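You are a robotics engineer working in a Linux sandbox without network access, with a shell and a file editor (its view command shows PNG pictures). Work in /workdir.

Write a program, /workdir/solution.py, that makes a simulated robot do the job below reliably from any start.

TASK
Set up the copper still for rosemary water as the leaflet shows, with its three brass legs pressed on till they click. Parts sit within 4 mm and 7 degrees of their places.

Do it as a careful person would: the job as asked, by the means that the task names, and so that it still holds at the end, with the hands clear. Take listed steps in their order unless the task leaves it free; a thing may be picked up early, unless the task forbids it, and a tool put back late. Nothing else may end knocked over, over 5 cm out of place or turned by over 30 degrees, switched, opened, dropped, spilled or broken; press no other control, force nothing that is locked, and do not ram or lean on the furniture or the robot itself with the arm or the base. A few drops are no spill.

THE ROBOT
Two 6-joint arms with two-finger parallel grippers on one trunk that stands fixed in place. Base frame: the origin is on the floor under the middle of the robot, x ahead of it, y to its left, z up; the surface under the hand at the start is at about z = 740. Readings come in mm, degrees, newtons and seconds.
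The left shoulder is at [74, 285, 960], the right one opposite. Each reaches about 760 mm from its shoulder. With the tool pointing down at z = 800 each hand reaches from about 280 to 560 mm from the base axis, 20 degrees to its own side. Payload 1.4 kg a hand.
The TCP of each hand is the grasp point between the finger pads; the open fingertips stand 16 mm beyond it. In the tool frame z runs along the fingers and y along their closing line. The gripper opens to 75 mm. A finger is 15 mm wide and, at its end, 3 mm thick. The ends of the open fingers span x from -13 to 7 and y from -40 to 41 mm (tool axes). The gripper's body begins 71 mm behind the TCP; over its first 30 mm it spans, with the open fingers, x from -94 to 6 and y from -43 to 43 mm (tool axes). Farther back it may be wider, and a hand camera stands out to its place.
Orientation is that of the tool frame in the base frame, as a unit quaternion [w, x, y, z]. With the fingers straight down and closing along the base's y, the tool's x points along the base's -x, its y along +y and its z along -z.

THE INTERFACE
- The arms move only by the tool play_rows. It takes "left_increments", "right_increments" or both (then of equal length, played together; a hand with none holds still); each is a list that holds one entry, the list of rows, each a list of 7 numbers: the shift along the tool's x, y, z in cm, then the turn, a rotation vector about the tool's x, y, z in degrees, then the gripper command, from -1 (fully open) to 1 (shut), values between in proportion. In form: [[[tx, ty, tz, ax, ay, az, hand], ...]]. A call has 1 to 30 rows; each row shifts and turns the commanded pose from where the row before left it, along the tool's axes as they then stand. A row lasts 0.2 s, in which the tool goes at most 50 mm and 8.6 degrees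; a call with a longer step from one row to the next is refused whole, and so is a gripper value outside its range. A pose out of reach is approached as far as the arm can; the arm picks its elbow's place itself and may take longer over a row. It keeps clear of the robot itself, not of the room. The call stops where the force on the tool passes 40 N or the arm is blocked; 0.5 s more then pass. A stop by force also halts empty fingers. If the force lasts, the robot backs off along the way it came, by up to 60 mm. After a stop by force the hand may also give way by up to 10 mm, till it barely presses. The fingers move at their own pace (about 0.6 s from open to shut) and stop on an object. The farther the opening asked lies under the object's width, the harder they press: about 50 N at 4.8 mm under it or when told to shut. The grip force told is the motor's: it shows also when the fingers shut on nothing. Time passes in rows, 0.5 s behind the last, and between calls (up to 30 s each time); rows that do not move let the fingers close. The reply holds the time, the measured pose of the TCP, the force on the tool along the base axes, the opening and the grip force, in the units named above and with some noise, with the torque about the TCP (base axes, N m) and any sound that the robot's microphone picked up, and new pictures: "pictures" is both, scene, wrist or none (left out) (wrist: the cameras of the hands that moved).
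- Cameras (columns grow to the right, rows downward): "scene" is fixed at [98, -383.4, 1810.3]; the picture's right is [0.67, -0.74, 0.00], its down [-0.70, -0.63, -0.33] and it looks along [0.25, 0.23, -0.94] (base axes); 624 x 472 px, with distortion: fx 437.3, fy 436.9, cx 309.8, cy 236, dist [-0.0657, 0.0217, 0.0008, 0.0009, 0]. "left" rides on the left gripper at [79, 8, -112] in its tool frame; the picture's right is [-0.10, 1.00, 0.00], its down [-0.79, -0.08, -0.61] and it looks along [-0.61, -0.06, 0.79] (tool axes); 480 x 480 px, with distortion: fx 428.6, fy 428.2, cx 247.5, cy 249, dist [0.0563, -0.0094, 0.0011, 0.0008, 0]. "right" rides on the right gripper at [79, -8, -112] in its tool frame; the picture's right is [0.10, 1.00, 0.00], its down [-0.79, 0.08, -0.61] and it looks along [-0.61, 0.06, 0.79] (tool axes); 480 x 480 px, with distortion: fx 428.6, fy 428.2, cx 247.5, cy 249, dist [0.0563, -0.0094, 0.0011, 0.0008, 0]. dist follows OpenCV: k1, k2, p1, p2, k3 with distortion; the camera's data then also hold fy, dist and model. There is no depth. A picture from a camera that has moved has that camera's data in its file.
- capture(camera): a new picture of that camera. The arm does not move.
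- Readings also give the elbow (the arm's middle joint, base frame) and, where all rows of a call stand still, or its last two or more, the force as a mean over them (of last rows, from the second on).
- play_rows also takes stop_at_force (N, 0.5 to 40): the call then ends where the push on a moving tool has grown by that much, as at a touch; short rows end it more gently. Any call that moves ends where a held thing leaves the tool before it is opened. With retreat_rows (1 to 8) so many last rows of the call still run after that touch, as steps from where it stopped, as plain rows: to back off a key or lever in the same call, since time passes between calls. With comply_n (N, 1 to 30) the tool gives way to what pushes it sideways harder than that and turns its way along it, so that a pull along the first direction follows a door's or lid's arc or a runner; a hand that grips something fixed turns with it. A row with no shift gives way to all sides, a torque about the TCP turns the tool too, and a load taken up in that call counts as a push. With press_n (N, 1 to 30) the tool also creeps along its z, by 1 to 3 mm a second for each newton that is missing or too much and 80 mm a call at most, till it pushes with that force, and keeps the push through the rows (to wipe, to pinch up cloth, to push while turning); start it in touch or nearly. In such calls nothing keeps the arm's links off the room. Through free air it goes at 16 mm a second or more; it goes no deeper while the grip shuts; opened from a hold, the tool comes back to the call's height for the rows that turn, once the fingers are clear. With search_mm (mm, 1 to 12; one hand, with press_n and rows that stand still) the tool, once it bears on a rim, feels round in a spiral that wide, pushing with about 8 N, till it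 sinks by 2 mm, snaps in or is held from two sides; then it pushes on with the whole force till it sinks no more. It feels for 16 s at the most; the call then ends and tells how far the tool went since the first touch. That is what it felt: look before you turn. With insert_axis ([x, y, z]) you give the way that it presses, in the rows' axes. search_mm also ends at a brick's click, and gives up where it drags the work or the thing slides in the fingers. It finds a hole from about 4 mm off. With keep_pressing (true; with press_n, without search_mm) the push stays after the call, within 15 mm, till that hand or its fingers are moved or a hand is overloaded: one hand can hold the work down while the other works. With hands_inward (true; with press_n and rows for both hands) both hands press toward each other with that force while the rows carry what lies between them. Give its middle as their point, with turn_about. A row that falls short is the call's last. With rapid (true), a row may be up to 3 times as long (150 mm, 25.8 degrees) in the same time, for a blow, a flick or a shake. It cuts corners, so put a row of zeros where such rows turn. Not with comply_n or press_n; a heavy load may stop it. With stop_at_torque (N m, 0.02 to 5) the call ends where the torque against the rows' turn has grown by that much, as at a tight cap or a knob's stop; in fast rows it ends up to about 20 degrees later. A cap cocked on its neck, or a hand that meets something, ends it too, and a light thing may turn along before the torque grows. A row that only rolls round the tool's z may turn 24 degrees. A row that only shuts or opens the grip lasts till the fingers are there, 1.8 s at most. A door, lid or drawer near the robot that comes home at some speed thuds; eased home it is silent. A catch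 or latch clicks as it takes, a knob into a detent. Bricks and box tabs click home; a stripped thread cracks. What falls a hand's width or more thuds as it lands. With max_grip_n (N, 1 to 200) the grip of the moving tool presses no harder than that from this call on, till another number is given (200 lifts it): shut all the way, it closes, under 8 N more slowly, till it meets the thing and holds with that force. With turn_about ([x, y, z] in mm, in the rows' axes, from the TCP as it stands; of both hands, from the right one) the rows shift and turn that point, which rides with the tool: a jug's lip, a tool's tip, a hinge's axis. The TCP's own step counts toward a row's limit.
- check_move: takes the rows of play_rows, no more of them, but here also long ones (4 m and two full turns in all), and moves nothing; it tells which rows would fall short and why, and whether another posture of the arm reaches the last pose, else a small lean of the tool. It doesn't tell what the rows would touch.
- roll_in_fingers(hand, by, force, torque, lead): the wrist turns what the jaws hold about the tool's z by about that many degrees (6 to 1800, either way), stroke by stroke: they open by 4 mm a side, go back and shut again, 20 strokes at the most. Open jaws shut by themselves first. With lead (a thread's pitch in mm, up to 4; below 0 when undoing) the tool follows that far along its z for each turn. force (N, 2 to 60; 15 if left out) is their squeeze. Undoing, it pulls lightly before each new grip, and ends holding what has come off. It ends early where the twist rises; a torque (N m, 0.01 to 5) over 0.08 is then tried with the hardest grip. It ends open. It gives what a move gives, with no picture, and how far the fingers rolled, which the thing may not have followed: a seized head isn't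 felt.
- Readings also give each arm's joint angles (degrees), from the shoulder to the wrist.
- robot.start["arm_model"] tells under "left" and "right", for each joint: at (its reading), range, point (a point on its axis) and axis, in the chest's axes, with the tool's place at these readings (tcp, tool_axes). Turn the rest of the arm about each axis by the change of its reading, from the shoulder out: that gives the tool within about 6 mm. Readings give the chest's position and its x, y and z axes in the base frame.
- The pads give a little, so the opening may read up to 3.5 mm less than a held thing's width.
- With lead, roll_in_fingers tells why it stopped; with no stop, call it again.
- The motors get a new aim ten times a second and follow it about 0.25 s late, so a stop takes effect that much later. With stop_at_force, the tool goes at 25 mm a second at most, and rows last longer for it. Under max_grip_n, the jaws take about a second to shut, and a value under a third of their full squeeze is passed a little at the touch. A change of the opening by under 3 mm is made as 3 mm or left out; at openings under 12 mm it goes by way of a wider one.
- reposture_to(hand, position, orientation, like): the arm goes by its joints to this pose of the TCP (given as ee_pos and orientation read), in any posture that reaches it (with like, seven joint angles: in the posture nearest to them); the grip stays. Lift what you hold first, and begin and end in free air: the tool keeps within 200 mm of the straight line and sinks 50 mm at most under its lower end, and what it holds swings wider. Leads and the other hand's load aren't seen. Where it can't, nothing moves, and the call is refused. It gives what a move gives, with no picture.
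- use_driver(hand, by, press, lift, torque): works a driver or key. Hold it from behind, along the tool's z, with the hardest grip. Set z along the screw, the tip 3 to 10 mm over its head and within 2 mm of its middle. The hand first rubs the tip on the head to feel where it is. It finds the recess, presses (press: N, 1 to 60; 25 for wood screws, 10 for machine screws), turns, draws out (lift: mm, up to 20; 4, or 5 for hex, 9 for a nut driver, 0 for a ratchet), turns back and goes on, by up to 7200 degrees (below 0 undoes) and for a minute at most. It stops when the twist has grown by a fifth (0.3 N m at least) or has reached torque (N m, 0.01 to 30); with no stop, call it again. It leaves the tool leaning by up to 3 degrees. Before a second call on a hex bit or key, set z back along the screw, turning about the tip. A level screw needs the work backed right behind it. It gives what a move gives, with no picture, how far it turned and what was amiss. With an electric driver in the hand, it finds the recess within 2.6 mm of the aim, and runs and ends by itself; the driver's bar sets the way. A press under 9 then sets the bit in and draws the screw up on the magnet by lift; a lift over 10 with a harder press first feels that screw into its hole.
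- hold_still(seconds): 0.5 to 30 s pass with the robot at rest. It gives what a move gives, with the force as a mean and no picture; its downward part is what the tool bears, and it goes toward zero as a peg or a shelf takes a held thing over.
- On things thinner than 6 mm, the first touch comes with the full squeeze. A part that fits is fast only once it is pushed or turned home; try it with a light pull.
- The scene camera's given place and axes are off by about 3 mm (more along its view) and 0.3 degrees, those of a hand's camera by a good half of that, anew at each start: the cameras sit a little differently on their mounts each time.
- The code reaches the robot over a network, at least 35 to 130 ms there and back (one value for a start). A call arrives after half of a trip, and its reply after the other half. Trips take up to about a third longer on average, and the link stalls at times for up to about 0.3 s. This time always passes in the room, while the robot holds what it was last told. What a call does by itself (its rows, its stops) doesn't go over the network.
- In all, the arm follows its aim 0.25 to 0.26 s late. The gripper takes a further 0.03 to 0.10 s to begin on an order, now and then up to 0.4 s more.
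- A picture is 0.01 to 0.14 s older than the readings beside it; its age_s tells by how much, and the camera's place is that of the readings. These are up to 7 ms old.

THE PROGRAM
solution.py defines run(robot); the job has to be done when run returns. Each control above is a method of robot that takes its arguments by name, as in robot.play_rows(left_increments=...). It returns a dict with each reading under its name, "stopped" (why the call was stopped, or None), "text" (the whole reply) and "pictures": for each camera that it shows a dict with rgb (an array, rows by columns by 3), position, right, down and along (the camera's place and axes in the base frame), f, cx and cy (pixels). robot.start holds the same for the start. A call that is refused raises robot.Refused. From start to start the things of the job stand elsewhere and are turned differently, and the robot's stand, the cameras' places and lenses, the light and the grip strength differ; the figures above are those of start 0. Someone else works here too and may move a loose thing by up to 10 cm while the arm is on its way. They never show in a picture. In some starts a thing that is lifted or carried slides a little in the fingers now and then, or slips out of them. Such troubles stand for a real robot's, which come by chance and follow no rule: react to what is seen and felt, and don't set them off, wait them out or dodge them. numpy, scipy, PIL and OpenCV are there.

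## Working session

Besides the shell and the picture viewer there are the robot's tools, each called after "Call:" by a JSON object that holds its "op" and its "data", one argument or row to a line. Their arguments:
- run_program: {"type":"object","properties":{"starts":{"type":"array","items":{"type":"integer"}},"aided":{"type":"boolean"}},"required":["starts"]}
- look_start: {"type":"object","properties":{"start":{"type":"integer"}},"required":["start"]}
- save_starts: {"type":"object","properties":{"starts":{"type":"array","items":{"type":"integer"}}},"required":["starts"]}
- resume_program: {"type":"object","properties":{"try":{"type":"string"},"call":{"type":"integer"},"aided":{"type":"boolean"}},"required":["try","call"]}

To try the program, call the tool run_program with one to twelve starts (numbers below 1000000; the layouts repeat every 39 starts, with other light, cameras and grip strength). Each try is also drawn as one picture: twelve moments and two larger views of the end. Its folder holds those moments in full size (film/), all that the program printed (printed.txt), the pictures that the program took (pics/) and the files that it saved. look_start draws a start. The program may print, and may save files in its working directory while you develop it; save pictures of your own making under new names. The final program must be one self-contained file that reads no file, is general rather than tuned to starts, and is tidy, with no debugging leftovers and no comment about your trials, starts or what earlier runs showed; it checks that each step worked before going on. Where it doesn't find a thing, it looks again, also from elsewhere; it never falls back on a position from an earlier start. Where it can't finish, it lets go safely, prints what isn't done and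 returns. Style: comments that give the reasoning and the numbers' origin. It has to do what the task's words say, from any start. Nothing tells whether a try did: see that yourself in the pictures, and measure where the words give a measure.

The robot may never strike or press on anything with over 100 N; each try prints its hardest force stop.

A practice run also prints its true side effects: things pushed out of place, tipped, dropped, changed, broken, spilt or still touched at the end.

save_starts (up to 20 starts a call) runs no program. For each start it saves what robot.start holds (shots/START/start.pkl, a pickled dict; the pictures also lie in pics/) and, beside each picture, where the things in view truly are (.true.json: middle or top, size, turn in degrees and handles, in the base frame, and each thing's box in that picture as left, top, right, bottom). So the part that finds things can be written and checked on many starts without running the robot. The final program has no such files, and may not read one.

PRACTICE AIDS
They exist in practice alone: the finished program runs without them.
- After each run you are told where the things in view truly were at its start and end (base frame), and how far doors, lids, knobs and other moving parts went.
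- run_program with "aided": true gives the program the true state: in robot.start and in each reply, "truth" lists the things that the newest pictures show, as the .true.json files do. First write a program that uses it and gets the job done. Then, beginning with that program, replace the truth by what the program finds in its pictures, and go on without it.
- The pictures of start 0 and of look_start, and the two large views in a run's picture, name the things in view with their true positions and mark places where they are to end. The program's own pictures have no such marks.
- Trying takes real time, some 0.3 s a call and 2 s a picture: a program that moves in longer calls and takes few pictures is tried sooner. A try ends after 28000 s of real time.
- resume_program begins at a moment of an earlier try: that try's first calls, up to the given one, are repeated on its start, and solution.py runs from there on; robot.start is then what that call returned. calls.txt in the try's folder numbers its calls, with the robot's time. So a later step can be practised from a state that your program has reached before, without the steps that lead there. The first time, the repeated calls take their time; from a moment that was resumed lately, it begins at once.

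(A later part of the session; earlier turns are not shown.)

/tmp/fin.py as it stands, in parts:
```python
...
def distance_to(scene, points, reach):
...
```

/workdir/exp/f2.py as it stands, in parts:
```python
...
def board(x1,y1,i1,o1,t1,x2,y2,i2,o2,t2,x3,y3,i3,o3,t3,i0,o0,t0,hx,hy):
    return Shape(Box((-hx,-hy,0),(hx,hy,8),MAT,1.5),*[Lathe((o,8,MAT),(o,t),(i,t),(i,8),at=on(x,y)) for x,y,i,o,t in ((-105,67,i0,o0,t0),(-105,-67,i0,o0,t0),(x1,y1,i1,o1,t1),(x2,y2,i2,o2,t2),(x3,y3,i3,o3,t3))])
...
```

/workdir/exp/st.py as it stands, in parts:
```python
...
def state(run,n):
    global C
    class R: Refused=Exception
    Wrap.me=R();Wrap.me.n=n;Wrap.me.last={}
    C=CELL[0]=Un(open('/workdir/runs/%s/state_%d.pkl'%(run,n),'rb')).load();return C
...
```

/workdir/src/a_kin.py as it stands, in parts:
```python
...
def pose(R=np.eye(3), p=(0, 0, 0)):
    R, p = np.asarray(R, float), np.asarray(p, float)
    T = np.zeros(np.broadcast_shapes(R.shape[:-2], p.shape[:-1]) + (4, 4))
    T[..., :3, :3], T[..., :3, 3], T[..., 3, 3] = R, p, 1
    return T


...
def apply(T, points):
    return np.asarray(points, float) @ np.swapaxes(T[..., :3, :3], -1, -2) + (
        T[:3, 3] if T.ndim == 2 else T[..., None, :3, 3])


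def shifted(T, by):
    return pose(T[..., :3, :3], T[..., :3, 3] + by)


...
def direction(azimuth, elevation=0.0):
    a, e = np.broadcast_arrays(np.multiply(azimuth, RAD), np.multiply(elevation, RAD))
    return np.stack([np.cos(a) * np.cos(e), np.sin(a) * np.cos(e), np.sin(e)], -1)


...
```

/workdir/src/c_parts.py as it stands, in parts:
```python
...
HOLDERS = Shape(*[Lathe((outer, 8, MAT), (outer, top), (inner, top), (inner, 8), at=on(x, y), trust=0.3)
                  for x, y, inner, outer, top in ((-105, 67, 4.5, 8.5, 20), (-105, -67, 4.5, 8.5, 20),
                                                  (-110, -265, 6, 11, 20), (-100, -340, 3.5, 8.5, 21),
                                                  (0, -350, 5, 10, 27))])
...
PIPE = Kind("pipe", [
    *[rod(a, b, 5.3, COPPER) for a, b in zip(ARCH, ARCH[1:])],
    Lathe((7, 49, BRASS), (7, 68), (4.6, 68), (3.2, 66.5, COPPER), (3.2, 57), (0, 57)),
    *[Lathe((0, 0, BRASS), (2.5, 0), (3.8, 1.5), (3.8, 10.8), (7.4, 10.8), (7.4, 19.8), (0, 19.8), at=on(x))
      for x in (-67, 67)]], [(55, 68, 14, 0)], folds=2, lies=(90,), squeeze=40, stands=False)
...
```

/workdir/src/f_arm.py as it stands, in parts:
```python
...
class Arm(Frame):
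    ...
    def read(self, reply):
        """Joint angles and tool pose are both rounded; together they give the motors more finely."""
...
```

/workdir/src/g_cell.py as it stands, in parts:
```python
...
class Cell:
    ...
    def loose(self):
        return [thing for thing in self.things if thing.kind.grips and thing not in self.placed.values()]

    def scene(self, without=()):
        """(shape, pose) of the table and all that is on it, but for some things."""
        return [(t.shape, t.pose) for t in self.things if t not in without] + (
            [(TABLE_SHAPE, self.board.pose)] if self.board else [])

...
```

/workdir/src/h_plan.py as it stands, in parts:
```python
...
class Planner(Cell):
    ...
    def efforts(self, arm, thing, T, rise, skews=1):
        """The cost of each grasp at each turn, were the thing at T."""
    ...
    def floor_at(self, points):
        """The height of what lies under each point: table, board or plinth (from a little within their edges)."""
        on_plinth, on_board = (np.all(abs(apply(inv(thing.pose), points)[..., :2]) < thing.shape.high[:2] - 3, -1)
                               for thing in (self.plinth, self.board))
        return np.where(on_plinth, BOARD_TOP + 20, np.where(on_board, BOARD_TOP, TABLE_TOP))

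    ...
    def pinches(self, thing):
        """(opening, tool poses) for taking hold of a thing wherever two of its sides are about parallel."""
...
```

```bash
cd /workdir; cat src/h_plan.py; cat src/j_build.py
```

```text
# ----------------------------------------------------------------------------------------------
# Choosing hand and grasp. A grasp is a pose of the tool in the part's frame; each is tried at all
# TURNS about the part's axis, where the part is and where it is to go.
# ----------------------------------------------------------------------------------------------
TURNS = pose(about(Z, np.arange(0, 360, 15)))
STANDOFF = 45       # mm back along the fingers, from where a grasp begins and where it ends
PAD = np.array([(x, 0, z) for z in np.arange(-5, 15.1) for x in np.arange(-22, 6.1)
                if np.interp(-z, -FINGER[:, 0], FINGER[:, 1]) <= x])


def backed(tool, by=STANDOFF):
    return tool @ on(0, 0, -by)


class Grasp:
    """The pads reach to the far end of a zone and lie evenly about the part's axis (or its wall)."""
    # Where there is no other way, the hand comes in askew and the pads set the part straight as they shut.
    SKEWS, SKEW_COSTS = (0, -15, 15), np.array([0, 5, 5])

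    def __init__(self, kind, zone, pitch, shallow):
        low, top, self.width, self.offset = zone
        self.pitch, self.middle = pitch, (low + top) / 2
        self.gape = min(self.width + 16, Arm.OPEN)      # 8 mm off each side: several times the arm's error
        self.loose = min(self.width + 9, Arm.OPEN)      # where there is less room
        R = about(Y, -pitch) @ DOWN
        pad = PAD @ R.T
        height = low - pad[:, 2].min() if abs(pitch) <= 100 else top - pad[:, 2].max()
        bearing = pad[abs(pad[:, 2] + height - self.middle) <= (top - low) / 2 + 1e-6]
        tool = pose(R, (-bearing[:, 0].mean() - shallow * np.sign(pitch), 0, height - self.middle))
        self.tools = TURNS @ pose(about(X, np.array(self.SKEWS)), (0, self.offset, self.middle))[:, None] @ tool
        self.fits = np.ones(self.tools.shape[:2], bool)     # by skew and turn: only the pads may touch the part
        for opening, back, skews in ((self.width + 5, 0, 1), (self.gape, 0, 3), (self.gape, 15, 3), (self.gape, 30, 3)):
            balls = hand_balls(round(opening))
            gaps = distance_to([(kind.shape, np.eye(4))], apply(backed(self.tools[:skews], back), balls[:, :3]), 40)
            self.fits[:skews] &= np.all(gaps - balls[:, 3] > np.where(balls[:, 3] < 12, 1, 4), -1)
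        self.fits &= self.fits[0]
        # From a little off upright the hand's camera sees the part and its seat best.
        self.cost = min(abs(pitch - 15), 75) / 50 + 0.7 * (pitch < 0) + 0.7 * kind.grips.index(zone) + shallow / 5


@functools.lru_cache(maxsize=None)
def grasps(kind):
    every = [Grasp(kind, zone, pitch, shallow) for zone in kind.grips
             for pitch in range(-130, 151, 10)
             for shallow in ((0, 5) if abs(pitch) >= 45 and kind.lies else (0,))]
    return [grasp for grasp in every if grasp.fits.any()]


class Planner(Cell):
    def effort(self, arm, tools, opening, rise, without):
        """A cost for each tool pose, also standing off and raised by `rise`; infinite where it cannot be."""
        q = arm.solve(np.stack([tools, backed(tools), shifted(tools, rise * Z)]))
        slack = arm.slack(q).min(0)
        # Near a joint's end, with the elbow straight or with the wrist folded, small corrections fail.
        cost = (np.maximum(20 - slack, 0) / 10 + np.maximum(55 - q[..., 2].min(0), 0) / 20
                + (abs(q[0, :, 4] - 90) / 50) ** 2 + abs(q[0, :, 5]) / 150)
        cost[slack < 5] = np.inf
        floor = self.scene([t for t in self.things if t is not self.board])
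        rest = [piece for piece in self.fixed((self.board, *without)) if piece[0] is not TABLE_SHAPE]
        # The robot keeps clear of its own stand by its readings, not by where the arm truly is.
        stand, read = [(STAND, arm.parent.pose @ inv(SHOULDER[arm.side]))], q - arm.joints + arm.motors
        # Fingertips may graze the floor: a thin thing that lies there leaves them no choice.
        for pieces, weight, graze, keys in ((floor, 2, 2, q[:1]), (rest, 6, 0, q), (stand, 2, 0, read[:1])):
            for key in keys:
                rows = np.flatnonzero(np.isfinite(cost))
                if len(rows):
                    gaps = self.clearance(arm, key[rows], pieces, opening, reach=15) + graze
                    cost[rows] += np.where(gaps > 0.7, weight / len(keys) / np.maximum(gaps, 0.1), np.inf)
        return cost

    def efforts(self, arm, thing, T, rise, skews=1):
        """The cost of each grasp at each turn, were the thing at T."""
        every = grasps(thing.kind)
        openings = np.array([grasp.loose for grasp in every])
        tools = np.array([grasp.tools[:skews] for grasp in every])
        fits = np.array([grasp.fits[:skews] for grasp in every])
        cost = np.full(fits.shape, np.inf)
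        for opening in set(openings):
            rows = fits & (openings == opening)[:, None, None]
            cost[rows] = self.effort(arm, T @ tools[rows], opening, rise, (thing,))
        return (cost + Grasp.SKEW_COSTS[:skews, None]).min(1) + np.array([grasp.cost for grasp in every])[:, None] / 2

    def floor_at(self, points):
        """The height of what lies under each point: table, board or plinth (from a little within their edges)."""
        on_plinth, on_board = (np.all(abs(apply(inv(thing.pose), points)[..., :2]) < thing.shape.high[:2] - 3, -1)
                               for thing in (self.plinth, self.board))
        return np.where(on_plinth, BOARD_TOP + 20, np.where(on_board, BOARD_TOP, TABLE_TOP))

    def spots(self, thing, turns):
        """Poses on free parts of the board where a thing can be put down in these turns, to be grasped anew."""
        kind = thing.kind
        points = apply(self.board.pose, np.stack(grid(np.arange(-120, 121, 20), np.arange(-360, 361, 20), [30]), 1))
        room = distance_to(self.scene((thing, self.board))[:-1], points, 90) - kind.shape.radius
        room = np.minimum(room, distance_to([(HOLDERS, self.board.pose)], points - 15 * Z, 90) - kind.shape.radius)
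        for _ in range(6):
            best = points[room.argmax()]
            if room.max() < 12:
                break
            room[norm(points - best) < 110] = 0
            for R in turns:
                yield pose(R, np.r_[(best - R @ kind.shape.centre)[:2], BOARD_TOP - kind.lowest(R)])

    def pinches(self, thing):
        """(opening, tool poses) for taking hold of a thing wherever two of its sides are about parallel."""
        yaw = self.random.uniform(0, 360, 4000)
        centres = apply(thing.pose, self.random.uniform(thing.shape.low, thing.shape.high, (len(yaw), 3)))
        lines = centres[:, None] + np.arange(-36, 37)[:, None] * direction(yaw + 90)[:, None]
        gaps, rows = distance_to([(thing.shape, thing.pose)], lines, 5), np.arange(len(yaw))
        first, last = np.argmax(gaps < 0.5, 1), 72 - np.argmax(gaps[:, ::-1] < 0.5, 1)
        # Where a side is square to the line, a point 5 mm farther along that lies 5 mm off the side.
        square = np.minimum(gaps[rows, np.maximum(first - 5, 0)], gaps[rows, np.minimum(last + 5, 72)]) > 4.3
        chosen = np.flatnonzero(square & (first > 4) & (last < 68) & (last - first > 5))[:200]
        rows, pitch = grid(chosen, np.arange(-45, 46, 15))
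        middles = (lines[rows, first[rows]] + lines[rows, last[rows]]) / 2
        tools = backed(pose(about(Z, yaw[rows]) @ about(Y, pitch) @ DOWN, middles), 6)      # the tips go 9 mm beyond
        openings = np.minimum((last - first)[rows] // 8 * 8 + 16, Arm.OPEN)
        return [(opening, tools[openings == opening]) for opening in set(openings)]

    def shifts(self, thing):
        """(arm, opening, first and last pose of the tool) for getting a thing to where it can be grasped."""
        def feasible(choices):
            for arm, (opening, tools) in itertools.product(self.arms, choices):
                costs = self.effort(arm, tools, opening, 0, ()) + norm(tools[:, :3, 3] - thing.middle) / 50
                yield arm, opening, tools[np.isfinite(costs)], costs[np.isfinite(costs)]

        points = apply(thing.pose, thing.shape.corners[::3])
        floor = points[:, 2].min()
        others = self.scene((thing, self.board))[:-1] + [(HOLDERS, self.board.pose)]
        ways, touch = [], distance_to(others, points, 0).min()      # what it rests on may seem to overlap it
        for way, length in itertools.product(direction(np.arange(0, 360, 15)), (40, 80)):
            passed = points[points[:, 2] > floor + 2] + np.arange(8, length + 1, 8)[:, None, None] * way
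            climb = self.floor_at(thing.middle + length * way) - floor
            if distance_to(others, passed, 5).min() > touch - 1:
                end = shifted(thing.pose, length * way + climb * Z)
                cost = min(self.efforts(arm, thing, end, 30).min() for arm in self.arms)
                ways += [(cost + length / 80, length, way, max(climb, 0))] * bool(np.isfinite(cost))
        pinches = list(feasible(self.pinches(thing)))
        yaw, pitch = grid(np.arange(0, 360, 20), (-20, 0, 20))
        for pinched, (_, length, way, climb) in itertools.product((True, False), sorted(ways, key=lambda way: way[0])):
            # For a push the fingertips (15 mm beyond the TCP) start 10 mm behind the thing, 4 mm over the floor.
            behind = points[points @ way < (points @ way).min() + 4].mean(0) - 12 * way
            pushes = backed(pose(about(Z, yaw) @ about(Y, pitch) @ DOWN, np.r_[behind[:2], floor + 4]), 15)
            move, found = length * way + ((climb + 3) * Z if pinched else 10 * way), []
            for arm, opening, tools, costs in pinches if pinched else feasible([(0, pushes)]):
                for share in (0.3, 0.65, 1) * bool(len(tools)):
                    costs = costs + self.effort(arm, shifted(tools, share * move), opening, 0, (thing,)) / 3
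                found += [(cost, arm, opening, tool) for cost, tool in zip(costs, tools) if np.isfinite(cost)]
            if found:
                _, arm, opening, tool = min(found, key=lambda choice: choice[0])
                yield arm, opening, tool, shifted(tool, move)

    def plan(self, thing, seat, rise, shunned=()):
        """The first leg of the cheapest way to the seat: cost, arm, grasp, turn, and the pose to bring it to."""
        alike = len(TURNS) // thing.kind.folds if thing.kind.folds else 1
        every, places, tables = grasps(thing.kind), [thing.pose, seat], []
        for more in ((), self.spots(thing, thing.kind.rests())):
            places += more
            for i in range(len(tables), len(places)):
                tables.append([self.efforts(arm, thing, places[i], rise if i == 1 else 30, 1 if i else 3)
                               for arm in self.arms])
                for arm, grasp in shunned if i == 0 else ():
                    near = [other.width == grasp.width and abs(other.pitch - grasp.pitch) < 15 for other in every]
                    tables[0][self.arms.index(arm)][near] += 1
            # By place, arm, grasp and class of turns: turns between which the part looks alike count as one.
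            costs = np.array(tables).reshape(len(places), 2, len(tables[0][0]), -1, alike).min(3)
            legs = np.array([(start + costs).min((1, 2, 3)) for start in costs]) + 3
            totals, before = dijkstra(np.where(np.isfinite(legs), legs, 0), indices=0, return_predecessors=True)
            if totals[1] < 8:
                break
        if before[1] < 0:
            raise NoWay(f"no hand can bring the {thing.kind.name} to its place")
        goal = 1
        while before[goal]:
            goal = before[goal]
        a, g, c = np.unravel_index((costs[0] + costs[goal]).argmin(), costs[0].shape)
        turn, end = (c + alike * tables[i][a][g, c::alike].argmin() for i in (0, goal))
        spot = None if goal == 1 else places[goal] @ TURNS[end] @ inv(TURNS[turn])
        return totals[1], self.arms[a], every[g], turn, spot


# ----------------------------------------------------------------------------------------------
# Handling: taking a part up and putting it down.
# ----------------------------------------------------------------------------------------------
class Lost(Trouble):
    def __init__(self, *things):
        super().__init__(f"the {things[0].kind.name} is not where it was", doubtful=things)


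class Handler(Surveyor):
    def approach(self, arm, thing, grasp, turn):
        """Look at a thing from well away, since someone may have moved it, then from the grasp's start.

        Gives the tool's pose for the grasp, in the thing's frame."""
        def costs():
            efforts = self.effort(arm, thing.pose @ tools, grasp.loose, 30, (thing,))
            return np.where(grasp.fits[:, turn], efforts + grasp.SKEW_COSTS, np.inf)

        def look(*things):
            picture = arm.picture()
            found.update(self.look(arm, *things, picture=picture))
            views.insert(0, View(picture, arm.camera.pose, self.in_view(arm, (thing,))))

        self.park(self.other(arm))
        tools, found, views = grasp.tools[:, turn], {}, []
        ready = arm.solve(backed(thing.pose @ tools[costs().argmin()]))
        self.visit(arm, self.viewpoint(arm, thing.middle, (240, 290), (35, 50, 65, 80), without=(thing,),
                                       wish=lambda sight, q: norm(q - ready) / 25))
        near = [other for other in self.loose() if norm(other.middle - thing.middle) < 150]
        look(self.plinth, *near)
        if doubtful := [other for other in near if found.get(other) is False and other not in self.vouched]:
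            raise Lost(*doubtful)
        if not np.isfinite(costs().min()):
            raise Trouble(f"the {thing.kind.name} lies otherwise than it seemed")
        tool = tools[costs().argmin()]
        way = arm.solve(np.stack([backed(thing.pose @ tool, back) for back in (0, 20, STANDOFF)]))
        arm.grip(self.widest(arm, way, grasp, (thing,)))
        self.travel(arm, way[-1])
        look(thing)
        if self.reconsider(thing, views):
            raise Trouble(f"the {thing.kind.name} lies otherwise than it seemed")
        if not found.get(thing):
            raise Lost(thing)
        return tool

    def reach(self, arm, thing, tool):
        """Bring the open fingers round a thing, to within 2 mm (3 at the last); they have 4 to 8 a side."""
        lead = np.zeros(3)      # joints that hardly turn on the way in stay a little off
        for attempt in range(4):
            arm.glide(shifted(backed(thing.pose @ tool, 25), lead))
            arm.glide(shifted(thing.pose @ tool, lead), 4)
            if self.look(arm, thing).get(thing) is False:
                raise Lost(thing)
            miss = (thing.pose @ tool - arm.pose)[:3, 3]
            trace_("reach", miss)
            if norm(miss) < 2 + 0.4 * attempt:
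                return
            lead += 0.5 * miss
        raise Trouble(f"the fingers do not get round the {thing.kind.name}", mistaken=[thing])

    def fetch(self, arm, thing, grasp, turn, rise):
< truncated lines 243-356 >
...      return 2 * np.sum((sight[:, :2] @ np.array(sides).T) ** 2, 1) + 2 * sight[:, 2]

        cell, arm, helper = self.cell, self.arm, self.cell.other(self.arm)
        cell.travel(arm, arm.solve(self.tool(self.step.rise + 12)))
        arm.plumb(self.at(self.step.rise), UPRIGHT)
        self.watch()
        target = self.at(self.step.rise - 12)[:3, 3]
        sides = [unit((arm.camera.pose[:3, 3] - target)[:2])]
        with cell.avoiding(arm.body(arm.solve(self.tool(0))) + arm.body(arm.solve(backed(self.tool(0))))):
            for _ in range(2):
                helper.grip(Arm.OPEN)
                if cell.visit(helper, cell.viewpoint(helper, target, (200, 250, 310, 380), (12, 22, 34, 48),
                                                     low_and_across, without=(self.thing, *self.bearers))):
                    sides.append(unit((helper.camera.pose[:3, 3] - target)[:2]))
                    self.eyes = [arm, helper]
                    self.watch(helper)

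    def lift(self):
        self.arm.plumb(self.at(self.step.rise), UPRIGHT, 5, False)
        self.watch()

    def rehearse(self, first):
        """Come down to 3 mm over the mouth until that ends true, then go up to come the same way again."""
        arm, hover = self.arm, self.step.depth + 3
        for rehearsal in range(4):
            if arm.fit(arm.joints, self.at(hover), UPRIGHT)[1] > 0.6:
                arm.plumb(self.at(self.step.rise), UPRIGHT, 5)
                arm.trim(self.at(hover))
                if arm.fit(arm.joints, self.at(hover), UPRIGHT)[1] > 5:     # more than the cooler leaves the coil
                    raise NoWay(f"the {self.step.name} cannot be seated as it is held")
            arm.plumb(self.at(hover + 15), UPRIGHT, 5)
            # A joint that would hardly turn on the way down would only jerk: it stays too.
            turning = abs(arm.fit(arm.joints, self.at(0), UPRIGHT)[0] - arm.joints)[UPRIGHT]
            self.free = [j for j, change in zip(UPRIGHT, turning) if change > 0.8 or change > turning.min()]
            learning = first and not rehearsal
            arm.plumb(self.at(hover, self.lead), self.free, learn=learning)
            if self.height > hover + 8:     # it has caught on a rim
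                self.lift()
                continue
            # What the joints still trail goes into the next aim; half of it, where their lags just took it in.
            miss = (self.at(hover) - self.thing.pose)[:3, 3]
            outward = direction(heading(self.at(0)[:3, 3] - arm.parent.pose[:3, 3]))
            self.lead += (0.4 if learning else 0.8) * (outward * (outward @ miss) + miss * Z)
            self.lead = np.clip(self.lead, -5, [5, 5, 0])
            self.watch()
            sideways = arm.fit(arm.joints, self.at(hover), UPRIGHT)[1]
            trace_("hover", self.step.name, miss, outward @ miss, sideways, self.cell.off_seat(self.thing, self.step), self.free)
            if sideways < 0.7 + 0.15 * rehearsal and abs(outward @ miss) < 1.5:
                arm.plumb(self.at(hover + 15), self.free, 5)
                return True
        return False

    def lower(self):
        """First only into the mouth: should it stand on the rim, the push (0.5 N a mm) stays light."""
        for height in (self.step.depth - 8, -2) if self.step.depth > 8 else (-2,):
            self.arm.plumb(self.at(height, self.lead), self.free, learn=False)
            trace_("down", height, (self.thing.pose - self.at(0))[:3, 3], self.cell.off_seat(self.thing, self.step), tuple(self.arm.reply[self.arm.side + "_force"]))
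            for deeper in (1.5, 3):
                if self.height < max(height, 0) + 3:
                    break
                # The joints' friction keeps a chamfer from guiding the part: lead it to the middle.
                self.watch()
                miss = (self.at(0) - self.thing.pose)[:3, 3] * [1, 1, 0]
                self.arm.plumb(self.at(height + self.lead[2] - deeper, 0.5 * miss), [0] + UPRIGHT, 2, False)
                trace_("down", height, (self.thing.pose - self.at(0))[:3, 3], self.cell.off_seat(self.thing, self.step), tuple(self.arm.reply[self.arm.side + "_force"]))
            if self.height > max(height, 0) + 3.5:
                return

    def press(self):
        """A leg is pushed, harder each time, until it is heard to click; that takes about 15 N.
        Any other part is pushed only if it sticks, and slides down the rest when it is let go."""
        for force in (19, 23, 27) if self.step.clicks else (15,) * bool(self.height > 2.5):
            if not self.arm.clicks:
                with contextlib.suppress(Trouble):
                    self.arm.push(-force * Z)
                trace_("press", force, self.arm.clicks)
        return self.arm.clicks > 0 or not self.step.clicks

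    def make(self):
        if self.cell.engaged(self.thing, self.step) and self.press():
            return
        self.present()
        for attempt in range(6):
            # After two misses, try round about: some holes are out of sight.
            self.aside = 0.5 * np.sqrt(max(attempt - 1, 0)) * direction(self.cell.random.uniform(0, 360))
            if not self.rehearse(attempt == 0):
                continue
            self.lower()
            self.watch()
            trace_("seen", (self.thing.pose - self.at(0))[:3, 3], self.cell.off_seat(self.thing, self.step))
            if self.cell.engaged(self.thing, self.step) and self.press():
                return
            for bearer in self.bearers[1:]:     # the touch may have shifted it within its play
                bearer.doubt([0.3, 0.3, 0, 0.2, 0.2, 0])
            self.lift()
        raise Trouble(f"the {self.step.name} does not go in")


# ----------------------------------------------------------------------------------------------
# The job
# ----------------------------------------------------------------------------------------------
# A pose that has no solution (out of reach, or a fit without data) ends a try like any trouble.
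SETBACKS = (Trouble, ValueError)


class Builder(Handler):
    TRIES = 12          # for each step; a regrasp or a search takes one too

    def bearers(self, step):
        """What is worth sighting to know a seat: the plinth, then what rests on it."""
        return list(dict.fromkeys([self.plinth] + [self.placed[name] for name, _, _ in step.mates]))

    def seat(self, step):
        """The upright pose that brings the part's points nearest to their mates."""
        there = np.array([apply(self.placed[name].pose, point) for name, point, _ in step.mates])
        own = np.array([point for _, _, point in step.mates], float)
        a, b = ((points - points.mean(0)) @ [1, 1j, 0] for points in (own, there))
        R = about(Z, np.angle(np.vdot(a, b), deg=True))
        return pose(R, there.mean(0) - R @ own.mean(0))

    def off_seat(self, thing, step):
        """How far (mm) a thing is beside and above its seat, and how far (degrees) it is tilted."""
        shift = thing.pose[:3, 3] - self.seat(step)[:3, 3]
        return norm(shift[:2]), shift[2], angle(thing.pose[:3, 2], Z)

    def engaged(self, thing, step):
        """Whether it is past the chamfer of each fit. If it sticks there, a pull would lift what bears it."""
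        beside, _, tilt = self.off_seat(thing, step)
        heights = [((thing.pose - self.seat(step)) @ [*point, 1])[2] for _, _, point in step.mates]
        return beside < 5 and -3 < max(heights) < min(step.depth - 3, 5) and tilt < 7

    def sits(self, thing, step):
        """At this height it can only be in its fit, which leaves it a millimetre; the rest is the sight's error."""
        beside, height, tilt = self.off_seat(thing, step)
        return beside < 5 and abs(height) < 3 and tilt < 6

    def tick_off(self, thing, step):
        """The part sits. What lies under it is built in now, and is never to be pulled at again."""
        upright = pose(swing(thing.pose[:3, 2], Z) @ thing.pose[:3, :3], self.seat(step)[:3, 3])
        thing.attach(self.bearers(step)[-1])
        if step.clicks:
            thing.reset(self.plinth, inv(self.plinth.pose) @ upright, [0.2, 0.2, 0.2, 0.3, 0.3, 0])
        thing.expect(upright, [0.6, 0.6, 1, 0.6, 0.6, 999])
        for other in self.placed.values():
            if other.kind.grips and np.all(abs(apply(inv(thing.pose), other.middle)[:2]) < thing.shape.high[:2]):
                other.fast = True
        self.placed[step.name] = thing

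    def pick(self, step, loose, shunned):
        """Take up the handiest of the step's loose parts. Gives the arm, and a spot if it needs another grasp."""
        if not loose:
            self.locate([step.kind], self.plinth.middle)
            raise Trouble(f"the {step.name} was missing")
        plans = []
        for thing in loose:
            with contextlib.suppress(NoWay):
                cost, *plan = self.plan(thing, self.seat(step), step.rise, shunned)
                plans.append((cost + self.off_seat(thing, step)[0] / 100, thing, *plan))
        if not plans:
            self.shift(loose[0])
            raise Trouble(f"no hand can bring the {step.name} to its place", mistaken=loose[:1])
        _, thing, arm, grasp, turn, spot = min(plans, key=lambda plan: plan[0])
        shunned.append((arm, grasp))
        trace_("plan", step.name, _, arm.side, grasp.pitch, grasp.width, turn, spot is not None, thing.middle)
        # What stands at the seat has to come out of it, unless a press may do; a leg there may even be fast.
        stays = self.engaged(thing, step) and (step.clicks or len(shunned) < 4)
        self.fetch(arm, thing, grasp, turn, 0 if stays else step.rise if self.off_seat(thing, step)[0] < 30 else 30)
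        return arm, spot

    def place(self, arm, step):
        """Seat the held part, let go of it, and see that it sits."""
        thing = arm.held
        try:
            Fitting(self, arm, step).make()
        except Trouble as trouble:
            beside, height, _ = self.off_seat(thing, step)
            if beside < 20 and height < step.rise - 5 and arm.width > Arm.EMPTY:
                arm.hoist(step.rise - height)
            arm.failures += 1
            if isinstance(trouble, NoWay):      # another grasp will do better
                self.put_aside(arm)
            elif arm.failures > 2 and arm.width > Arm.EMPTY:        # it may even be held the wrong way round
                self.put_aside(arm)
                trouble.mistaken.append(thing)
            raise
        if step.clicks:     # it is one piece with the plinth now, whatever happens next
            thing.fast, self.placed[step.name] = True, thing
        self.release(arm, self.bearers(step))
        trace_("released", step.name, self.off_seat(thing, step))
        if not (thing.fast or self.sits(thing, step)):
            raise Lost(thing)
        self.tick_off(thing, step)

    def perform(self, step, shunned):
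        """Bring a step's part nearer to its seat, from whatever state the last try has left."""
        loose = [thing for thing in self.loose() if thing.kind is step.kind]
        for thing in loose:
            if thing.parent not in self.arms and self.sits(thing, step) and not step.clicks:
                return self.tick_off(thing, step)
        holding = [(arm, None) for arm in self.arms if arm.held]
        arm, spot = holding[0] if holding else self.pick(step, loose, shunned)
        if spot is not None:
            self.set_down(arm, spot)
        elif arm.held.kind is step.kind:
            self.place(arm, step)
        else:
            self.put_aside(arm)

    def recover(self, step, doubtful, lost):
        """Find out how things stand after a trouble."""
        for arm in self.arms:
            if thing := arm.held:
                arm.stay(6)         # the fingers need a second to shut on nothing
                if arm.width > Arm.EMPTY:
                    if thing in doubtful:
                        doubtful.remove(thing)
                        thing.doubt([8, 8, 8, 15, 15, 5 * thing.kind.folds], pose(p=arm.grasp.middle * Z))
                    continue
                arm.load(None)
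                arm.grip(arm.width + 20)
                # It has dropped: into its seat if it was over that, else anywhere, and may have hit others.
                doubtful += [other for other in self.things
                             if other.kind.grips and norm((other.middle - thing.middle)[:2]) < 150]
                if thing.kind is step.kind and self.off_seat(thing, step)[0] < 15:
                    thing.reset(None, self.seat(step), [3, 3, 2, 4, 4, thing.kind.folds])
                else:
                    thing.attach(self.board)
                    lost.append(thing)
        self.things = [thing for thing in self.things if thing not in lost]
        doubtful = [thing for thing in dict.fromkeys(doubtful) if thing in self.things]
        # A placed part that is in doubt counts as loose, until it is seen to sit.
        self.placed = {name: thing for name, thing in self.placed.items()
                       if thing.fast or thing is self.plinth or thing not in doubtful}
        for thing in self.confirm(doubtful):
            if thing is self.plinth:
                self.follow_plinth()
            else:
                self.things.remove(thing)
                lost.append(thing)
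        self.vouched = doubtful
        if lost and not any(arm.held for arm in self.arms):
            self.locate([thing.kind for thing in lost], lost[0].middle)

    def undone(self):
        return [step for step in STEPS if step.name not in self.placed]

    def build(self):
        """The steps in order; after any trouble, see how things stand and go on from there."""
        shunned, tries = {step: [] for step in STEPS}, collections.Counter()
        while self.undone() and tries[step := self.undone()[0]] < self.TRIES:
            tries[step] += 1
            try:
                if not self.surveyed:
                    self.survey()
                self.perform(step, shunned[step])
            except SETBACKS as setback:
                print(f"{step.name}: {setback}")
                trace_("TROUBLE", setback)
                trouble = setback if isinstance(setback, Trouble) else Trouble(setback)
                with contextlib.suppress(*SETBACKS):
                    self.recover(step, trouble.doubtful, trouble.mistaken)

    def finish(self):
        """Put down whatever is still held, and take the hands away."""
        for arm in self.arms:
            with contextlib.suppress(*SETBACKS):
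                if arm.held:
                    self.put_aside(arm)
        for arm in self.arms:
            with contextlib.suppress(*SETBACKS):
                self.park(arm)


def run(robot):
    builder = Builder(robot)
    builder.build()
    builder.finish()
    undone = ", ".join(step.name for step in builder.undone())
    print(f"Not in place: {undone}." if undone else "The still is set up.")
```

```bash
cd /workdir; cat /tmp/t.py; cat exp/st.py; cat exp/hook.py; ls runs/037_start208 runs/037_start208/film
```

```text
exec(open('/workdir/exp/st.py').read())
for rr,n,kind in (('032_start208',1111,PIPE),('032_start208',1138,PIPE),('032_start211',1143,PIPE),('031_start200',327,BOTTLE),('031_start200',356,BOTTLE),('031_start200',408,BOTTLE)):
    C=state(rr,n);t=[t for t in C.loose() if t.kind is kind][0];t0=time.time()
    print(rr,n,t.middle,t.pose[:3,2],[(o,len(x)) for o,x in C.pinches(t)])
    for arm,o,a,b in itertools.islice(C.shifts(t),2): print('  ',arm.side,o,a[:3,3],'z',a[:3,2],'y',a[:3,1],(b-a)[:3,3],arm.solve(a).round())
    print('  %.1f s'%(time.time()-t0))
import pickle,sys,json,glob,time,os
def state(run,n):
    global C
    class R: Refused=Exception
    Wrap.me=R();Wrap.me.n=n;Wrap.me.last={}
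    C=CELL[0]=Un(open('/workdir/runs/%s/state_%d.pkl'%(run,n),'rb')).load();return C
for f in sorted(glob.glob('/workdir/src/*.py')): exec(compile(open(f).read(),f,'exec'))
exec(open('/workdir/exp/hook.py').read().replace("open('log.txt','w')","open('/dev/null','w')"))


# ---------------- development hooks (not part of the final program) ----------------
import pickle, time, traceback
np.set_printoptions(precision=2,suppress=True,linewidth=200)
CAP=2500;TCAP=14;TROUBLES=[]
LOGF=open('log.txt','w');SNAPS=[];REPLIES=[]
class Wrap:
    def __init__(s,robot):
        s._r=robot;s.start=robot.start;s.Refused=robot.Refused;s.n=0;s.last=robot.start;s.truth=[];s.note(robot.start);Wrap.me=s
    def note(s,r):
        for t in r.get('truth') or []:
            s.truth=[u for u in s.truth if not(u['name']==t['name'] and (norm(np.subtract(u['centre'],t['centre']))<20 or t['name'] not in('red seal','brass leg')))]+[t]
    def __getattr__(s,name):
        f=getattr(s._r,name)
        def g(**k):
            s.n+=1
            if s.n>CAP or len(TROUBLES)>TCAP: raise RuntimeError('dev cap')
            r=f(**k);s.last=r;s.note(r)
            REPLIES.append(dict(n=s.n,name=name,args=k,r={a:(b if a!='pictures' else {c:{x:y for x,y in d.items() if x!='rgb'} for c,d in b.items()}) for a,b in r.items()}))
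            return r
        return g
def log(*a):
    w=getattr(Wrap,'me',None)
    print('[%d %.0f]'%(w.n,w.last.get('t',0)) if w else '',*a,file=LOGF,flush=True)
_pic=Arm.picture
def _picture(self):
    p=_pic(self);C=CELL[0]
    SNAPS.append(dict(n=Wrap.me.n,side=self.side,width=self.width,mount=self.camera.local.copy(),cam=self.camera.pose.copy(),tool=self.pose.copy(),
        things=[(t.kind.name,t.pose.copy()) for t in C.things],arms=[(a.pose.copy(),a.width,a.joints.copy(),a.parent.pose.copy()) for a in C.arms],sights=[],tag=TAG[0],truth=Wrap.me.last.get('truth')))
    return p
Arm.picture=_picture;CELL=[None];TAG=['']
_init=Cell.__init__
def _cinit(self,*a): CELL[0]=self;_init(self,*a)
Cell.__init__=_cinit
_sight=Cell.sight
def _csight(self,arm,picture,thing,*a,**k):
    cov=self.belief.relation(thing,arm.camera)[1]
    S=_sight(self,arm,picture,thing,*a,**k)
    if S.visible and SNAPS:
        SNAPS[-1]['sights'].append(dict(i=self.things.index(thing) if thing in self.things else -1,name=thing.kind.name,guess=S.guess,pose=S.pose,cov=cov,q=S.quality,uv=picture.project(apply(S.pose,S.outline.local)).astype(np.float32),found=getattr(S,'found',np.zeros(len(S.outline))).astype(np.float16)))
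        log('  see',arm.side[0],thing.kind.name,'q %.2f e %.2f n %d chi %.0f'%(S.quality,getattr(S,'edge',0),len(S.outline),getattr(S,'surprise',0)),S.step.round(1))
    return S
Cell.sight=_csight
_accept=Cell.accept
def _caccept(self,arm,thing,S):
    _accept(self,arm,thing,S)
    if SNAPS and SNAPS[-1]['sights']: SNAPS[-1]['sights'][-1]['taken']=True
    if SNAPS: SNAPS[-1]['cam']=arm.camera.pose.copy();SNAPS[-1]['things']=[(t.kind.name,t.pose.copy()) for t in self.things]
Cell.accept=_caccept
def dump(): pickle.dump(dict(snaps=SNAPS,replies=REPLIES,truth=Wrap.me.truth),open('log.pkl','wb'))
NAMES={'still plinth':'plinth','copper boiler':'boiler','red seal':'seal','copper column':'column','herb basket':'herb basket','copper dome':'dome','blue bottle':'bottle','drip cone':'drip cone','cooler cradle':'cradle','copper cooler':'cooler','copper coil':'coil','arched pipe':'pipe','dial thermometer':'thermometer','brass leg':'leg','still kit board':'board'}
KINDS={k.name:k for k in list(globals().values()) if isinstance(k,Kind)}

def trace_(*a):
    log(*[np.array(x,float) if isinstance(x,tuple) else round(float(x),2) if isinstance(x,(float,np.floating)) else x for x in a])
    if a[0] in('plan',): TAG[0]=a[1]
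    if a[0] in('TROUBLE',): TROUBLES.append(1);print('  at',Wrap.me.n);isinstance(a[1],Trouble) or log(traceback.format_exc())
def report(C,what):
    T=Wrap.me.truth;out=[]
    for t in C.things:
        c=apply(t.pose,t.shape.centre*([0,0,1] if t.kind is CRADLE else 1));u=[u for u in T if NAMES.get(u['name'])==t.kind.name]
        if u:
            u=min(u,key=lambda u:norm(c-u['centre']));out.append('%s %s T%.0f/%.0f'%(t.kind.name[:5],(c-u['centre']).round(1),angle(t.pose[:3,2],Z),u.get('tilt',0)))
        else: out.append('%s at %s T%.0f'%(t.kind.name[:5],c.round(),angle(t.pose[:3,2],Z)))
    log(what,'cpu %.0f rss %d'%(time.process_time(),__import__('resource').getrusage(0).ru_maxrss//1024),len(C.things),'; '.join(out))
_survey=Surveyor.survey
def _s(self): TAG[0]='survey';_survey(self);report(self,'SURVEY')
Surveyor.survey=_s
RESUME=None
class Pk(pickle.Pickler):
    def persistent_id(s,o):
        if isinstance(o,Wrap): return 'robot'
        if isinstance(o,Kind): return 'K'+o.name
        if isinstance(o,Shape): return 'S'+next(k.name for k in KINDS.values() if k.shape is o)
        if isinstance(o,type) and globals().get(o.__name__) is o: return 'C'+o.__name__
class Un(pickle.Unpickler):
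    def persistent_load(s,i): return Wrap.me if i=='robot' else KINDS[i[1:]] if i[0]=='K' else KINDS[i[1:]].shape if i[0]=='S' else globals()[i[1:]]
_perform=Builder.perform
def _p(self,step,*a):
    if not any(x.held for x in self.arms):
        keep=[x.reply for x in self.arms]
        for x in self.arms: x.reply={k:v for k,v in x.reply.items() if k!='pictures'}
        Pk(open('state_%d.pkl'%Wrap.me.n,'wb')).dump(self)
        for x,k in zip(self.arms,keep): x.reply=k
    return _perform(self,step,*a)
Builder.perform=_p
DROPS=[]
_travel=Cell.travel
def _t(self,arm,goal):
    if arm.held and arm.held.kind.name in DROPS:
        DROPS.remove(arm.held.kind.name);q=self.route(arm,goal)[0]
        arm.swing_to(arm.joints+(q-arm.joints)*RNG[0].uniform(0.2,0.7),32)
        log('INJECT',arm.held.kind.name,arm.held.middle);print('drop',arm.held.kind.name,arm.held.middle.round())
        arm.grip(min(75,arm.width+12));arm.send(inverse(arm.aim)[None].repeat(3,0));arm.grip(0,20)
        raise Trouble('injected')
    return _travel(self,arm,goal)
Cell.travel=_t;RNG=[None];INJECT=4
def run(robot):
    RNG[0]=np.random.default_rng(0 if RESUME else int(np.asarray(robot.start['pictures']['scene']['rgb'],np.int64).sum()))
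    DROPS.extend(RNG[0].permutation(['leg','leg','leg','seal','pipe','pipe','drip cone','drip cone','herb basket','thermometer','thermometer','coil','coil','cooler','cradle','boiler','dome','bottle','column'])[:INJECT])
    robot=Wrap(robot)
    if RESUME:
        C=CELL[0]=Un(open('/workdir/runs/%s/state_%d.pkl'%RESUME,'rb')).load();robot.n=RESUME[1]
    else: C=Builder(robot)
    try: C.build();C.finish();print('undone:',[s.name for s in C.undone()])
    except Exception as e:
        log(traceback.format_exc());print('FAILED',TAG[0],repr(e))
    finally: report(C,'END');dump()
runs/037_start208:
calls.txt
film
film.png
log.pkl
log.txt
pics
printed.txt
solution.py
state_1111.pkl
state_1123.pkl
state_1169.pkl
state_1191.pkl
state_1213.pkl
state_1235.pkl
state_1257.pkl
state_1279.pkl
state_1301.pkl
state_1323.pkl
state_1345.pkl
state_1368.pkl

runs/037_start208/film:
00_2237s.png
01_2357s.png
02_2357s.png
03_2486s.png
04_2486s.png
05_2620s.png
06_2620s.png
07_2760s.png
08_2760s.png
09_2908s.png
10_2908s.png
11_2924s.png
```

```bash
cd /workdir; sed -n 62,180p src/j_build.py
```

```text
    def fetch(self, arm, thing, grasp, turn, rise):
        """Grasp a thing and lift it by `rise`."""
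        tool = self.approach(arm, thing, grasp, turn)
        try:
            self.reach(arm, thing, tool)
            arm.grip(0, thing.kind.squeeze)
            if not -4.5 < arm.width - grasp.width < 3:      # the pads give by up to 3.5 mm
                raise Trouble(f"the fingers shut to {arm.width:.0f} mm on the {thing.kind.name}", mistaken=[thing])
        except Trouble:
            arm.grip(max(arm.opening, grasp.loose))
            arm.glide(backed(arm.pose))
            raise
        # The pads have centred what they hold between them, and set its axis along their faces.
        middle, local = apply(TURNS[turn], [0, grasp.offset, grasp.middle]), inv(arm.pose) @ thing.pose
        R = swing(local[:3, 2], local[:3, 2] * [1, 0, 1]) @ local[:3, :3]
        thing.home = thing.pose
        thing.reset(arm, pose(R, apply(local, middle) * [1, 0, 1] - R @ middle), [1.2, 0.7, 1.2, 2, 3, 2],
                    pose(R.T, middle))
        arm.load(thing, grasp)
        arm.glide(shifted(arm.pose, rise * Z), 4)
        arm.check_hold()
        self.look(arm, thing)

    def release(self, arm, bearers):
        """Let go, back off along the fingers, and see that the thing has stayed."""
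        thing = arm.held
        arm.grip(self.widest(arm, np.array([arm.joints, arm.solve(backed(arm.pose))]), arm.grasp, (thing,)))
        arm.load(None)
        thing.attach(bearers[-1] if bearers else self.board)
        thing.doubt([1, 1, 1, 2, 2, thing.kind.folds / 2])
        arm.glide(backed(arm.pose), 4)
        if not self.look(arm, *bearers, thing).get(thing) and self.confirm([thing]):
            raise Lost(thing)

    def set_down(self, arm, spot):
        thing = arm.held
        self.travel(arm, arm.solve(shifted(spot, 30 * Z) @ inv(thing.local)))
        arm.check_hold()
        self.look(arm, thing)
        arm.glide(shifted(spot, -2 * Z) @ inv(thing.local), 3, False)
        self.release(arm, [])

    def put_aside(self, arm):
        """Put the held part on a free spot or where it was; failing that, onto whatever is under it."""
        thing = arm.held
        resting = [spot @ turn for spot in self.spots(thing, thing.kind.rests()) for turn in TURNS] + [thing.home]
        for spots in resting, list(self.spots(thing, TURNS[:, :3, :3] @ thing.home[:3, :3])) or resting:
            costs = self.effort(arm, np.array(spots) @ inv(thing.local), arm.grasp.loose, 30, (thing,))
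            if np.isfinite(costs.min()):
                with contextlib.suppress(NoWay):
                    return self.set_down(arm, spots[costs.argmin()])
        drops = np.arange(0, 400, 3)
        below = apply(thing.pose, thing.shape.skin) - drops[:, None, None] * Z
        arm.hoist(-drops[np.argmax(distance_to(self.scene((thing,)), below, 3).min(1) < 2)])
        self.release(arm, [])

    def shift(self, thing):
        """Get a part that no grasp gets round into the open: dragged in a pinch, or pushed by the shut fingers."""
        for arm, opening, start, end in itertools.islice(self.shifts(thing), 6):
            trace_("shift", arm.side, opening, start[:3, 3], start[:3, 2], start[:3, 1], end[:3, 3])
            self.park(self.other(arm))
            arm.grip(opening, 15)
            start, end = inv(thing.pose) @ start, inv(thing.pose) @ end
            if self.visit(arm, [arm.solve(backed(thing.pose @ start))]):
                self.look(arm, thing)
                try:
                    self.reach(arm, thing, start)
                    arm.grip(0, thing.kind.squeeze)
                    arm.glide(thing.pose @ end, 3, False)
                finally:
                    arm.grip(opening, 15)
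                    arm.glide(backed(arm.pose))
                return


# ----------------------------------------------------------------------------------------------
# Seating a held part. The force that is read is mostly the joints' friction, so it cannot be felt
# for: its way down is rehearsed under both cameras, and its height then tells whether it went in.
# ----------------------------------------------------------------------------------------------
class Fitting:
    def __init__(self, cell, arm, step):
        self.cell, self.arm, self.step, self.thing = cell, arm, step, arm.held
        self.bearers, self.eyes, self.misses = cell.bearers(step), [arm], collections.Counter()
        self.aside, self.lead, self.free = np.zeros(3), np.zeros(3), UPRIGHT
        folds = self.thing.kind.folds
        turns = TURNS[::len(TURNS) // folds if folds else 1]
        costs = cell.effort(arm, cell.seat(step) @ turns @ inv(self.thing.local), arm.grasp.loose, step.rise,
                            (self.thing,))
        if not np.isfinite(costs.min()):
            raise NoWay(f"the {step.name} cannot be seated as it is held")
        self.turn = turns[costs.argmin()]

    def at(self, height, lead=0):
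        """The part's pose so far over its seat."""
        return shifted(self.cell.seat(self.step) @ self.turn, height * Z + self.aside + lead)

    def tool(self, height):
        return self.at(height) @ inv(self.thing.local)

    @property
    def height(self):
        return self.cell.off_seat(self.thing, self.step)[1]

    def watch(self, *eyes):
        self.arm.check_hold()
        for eye in eyes or self.eyes:
            for thing, found in self.cell.look(eye, *self.bearers, self.thing).items():
                self.misses[thing] = 0 if found else self.misses[thing] + 1
        if gone := [thing for thing, count in self.misses.items() if count >= 4]:
            raise Lost(*gone)

    def present(self):
        """Hold the part over its seat, and let the other hand see both from low down, from two new sides."""
        def low_and_across(sight, q):
            return 2 * np.sum((sight[:, :2] @ np.array(sides).T) ** 2, 1) + 2 * sight[:, 2]

        cell, arm, helper = self.cell, self.arm, self.cell.other(self.arm)
        cell.travel(arm, arm.solve(self.tool(self.step.rise + 12)))
        arm.plumb(self.at(self.step.rise), UPRIGHT)
```

View /workdir/runs/037_start208/film/10_2908s.png

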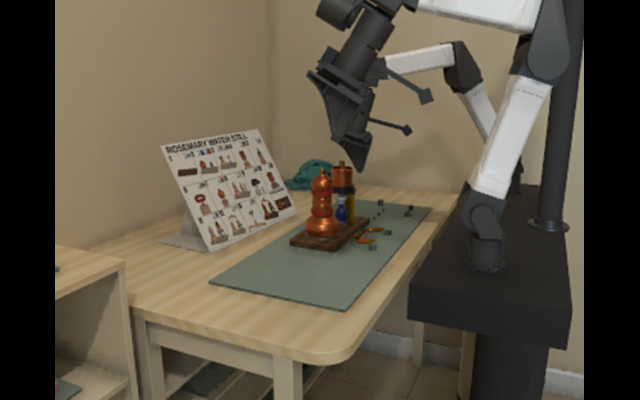

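```bash
cd /workdir; cat > /tmp/t.py <<'E'
exec(open('/workdir/exp/st.py').read())
C=state('037_start208',1169);t=[t for t in C.loose() if t.kind is PIPE][0]
print(t.pose.round(2),t.middle,C.plinth.pose.round(2), C.board.pose.round(2))
thing=t;self=C
points = apply(thing.pose, thing.shape.corners[::3])
floor = points[:, 2].min()
others = self.scene((thing, self.board))[:-1] + [(HOLDERS, self.board.pose)]
print(floor,[distance_to([o],points,10).min().round(1) for o in others])
touch=distance_to(others, points, 0).min()
for way, length in itertools.product(direction(np.arange(0, 360, 30)), (40, 80)):
    passed = points[points[:, 2] > floor + 2] + np.arange(8, length + 1, 8)[:, None, None] * way
    climb = self.floor_at(thing.middle + length * way) - floor
    end = shifted(thing.pose, length * way + climb * Z)
    print(way,length,distance_to(others, passed, 5).min().round(1),min(self.efforts(arm, thing, end, 30).min() for arm in self.arms))
print([min(self.efforts(arm, thing, thing.pose, 30,3).min() for arm in self.arms)])
print([(o,len(x)) for o,x in C.pinches(t)])
E
python /tmp/t.py; ls runs/037_start208/pics | tail -5; grep -n "HOLDERS" src/*.py | head
```

```text
[[ -0.11   0.18   0.98 354.83]
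 [  0.99  -0.06   0.12 -43.56]
 [  0.08   0.98  -0.17 765.25]
 [  0.     0.     0.     1.  ]] [388.06 -39.33 759.46] [[ -0.01   1.     0.   488.7 ]
 [ -1.    -0.01   0.   -40.  ]
 [  0.    -0.     1.   747.21]
 [  0.     0.     0.     1.  ]] [[  1.     0.01   0.   454.01]
 [ -0.01   1.    -0.   -39.82]
 [ -0.     0.     1.   739.88]
 [  0.     0.     0.     1.  ]]
746.8372018179235 [np.float64(1.8), np.float64(10.0), np.float64(10.0), np.float64(10.0), np.float64(10.0), np.float64(10.0), np.float64(10.0), np.float64(10.0), np.float64(10.0), np.float64(10.0), np.float64(10.0), np.float64(10.0), np.float64(10.0), np.float64(10.0), np.float64(10.0), np.float64(10.0), np.float64(1.7)]
[1. 0. 0.] 40 -9.2 inf
[1. 0. 0.] 80 -9.2 inf
[0.87 0.5  0.  ] 40 -9.2 inf
[0.87 0.5  0.  ] 80 -9.2 inf
[0.5  0.87 0.  ] 40 -9.2 inf
[0.5  0.87 0.  ] 80 -9.2 inf
[0. 1. 0.] 40 1.7 inf
[0. 1. 0.] 80 1.7 inf
[-0.5   0.87  0.  ] 40 1.1 inf
[-0.5   0.87  0.  ] 80 1.1 inf
[-0.87  0.5   0.  ] 40 -1.9 inf
[-0.87  0.5   0.  ] 80 -1.9 3.050425172570389
[-1.  0.  0.] 40 -2.0 inf
[-1.  0.  0.] 80 -2.0 2.8017182411423462
[-0.87 -0.5   0.  ] 40 -0.5 inf
[-0.87 -0.5   0.  ] 80 -0.5 inf
[-0.5  -0.87  0.  ] 40 2.4 inf
[-0.5  -0.87  0.  ] 80 2.4 inf
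[-0. -1.  0.] 40 1.4 inf
[-0. -1.  0.] 80 0.9 inf
[ 0.5  -0.87  0.  ] 40 -9.1 inf
[ 0.5  -0.87  0.  ] 80 -9.2 inf
[ 0.87 -0.5   0.  ] 40 -9.2 inf
[ 0.87 -0.5   0.  ] 80 -9.2 inf
[np.float64(inf)]
[(np.int64(32), 21), (np.int64(40), 21), (np.int64(16), 28), (np.int64(24), 1323), (np.int64(56), 7)]
1455_right.png
1459_right.json
1459_right.png
1462_right.json
1462_right.png
src/c_parts.py:57:HOLDERS = Shape(*[Lathe((outer, 8, MAT), (outer, top), (inner, top), (inner, 8), at=on(x, y), trust=0.3)
src/c_parts.py:61:BOARD = Kind("board", [Box((-160, -400, 0), (160, 400, 8), MAT, 1.5), *HOLDERS.lathes], folds=1)
src/h_plan.py:96:        room = np.minimum(room, distance_to([(HOLDERS, self.board.pose)], points - 15 * Z, 90) - kind.shape.radius)
src/h_plan.py:130:        others = self.scene((thing, self.board))[:-1] + [(HOLDERS, self.board.pose)]
```

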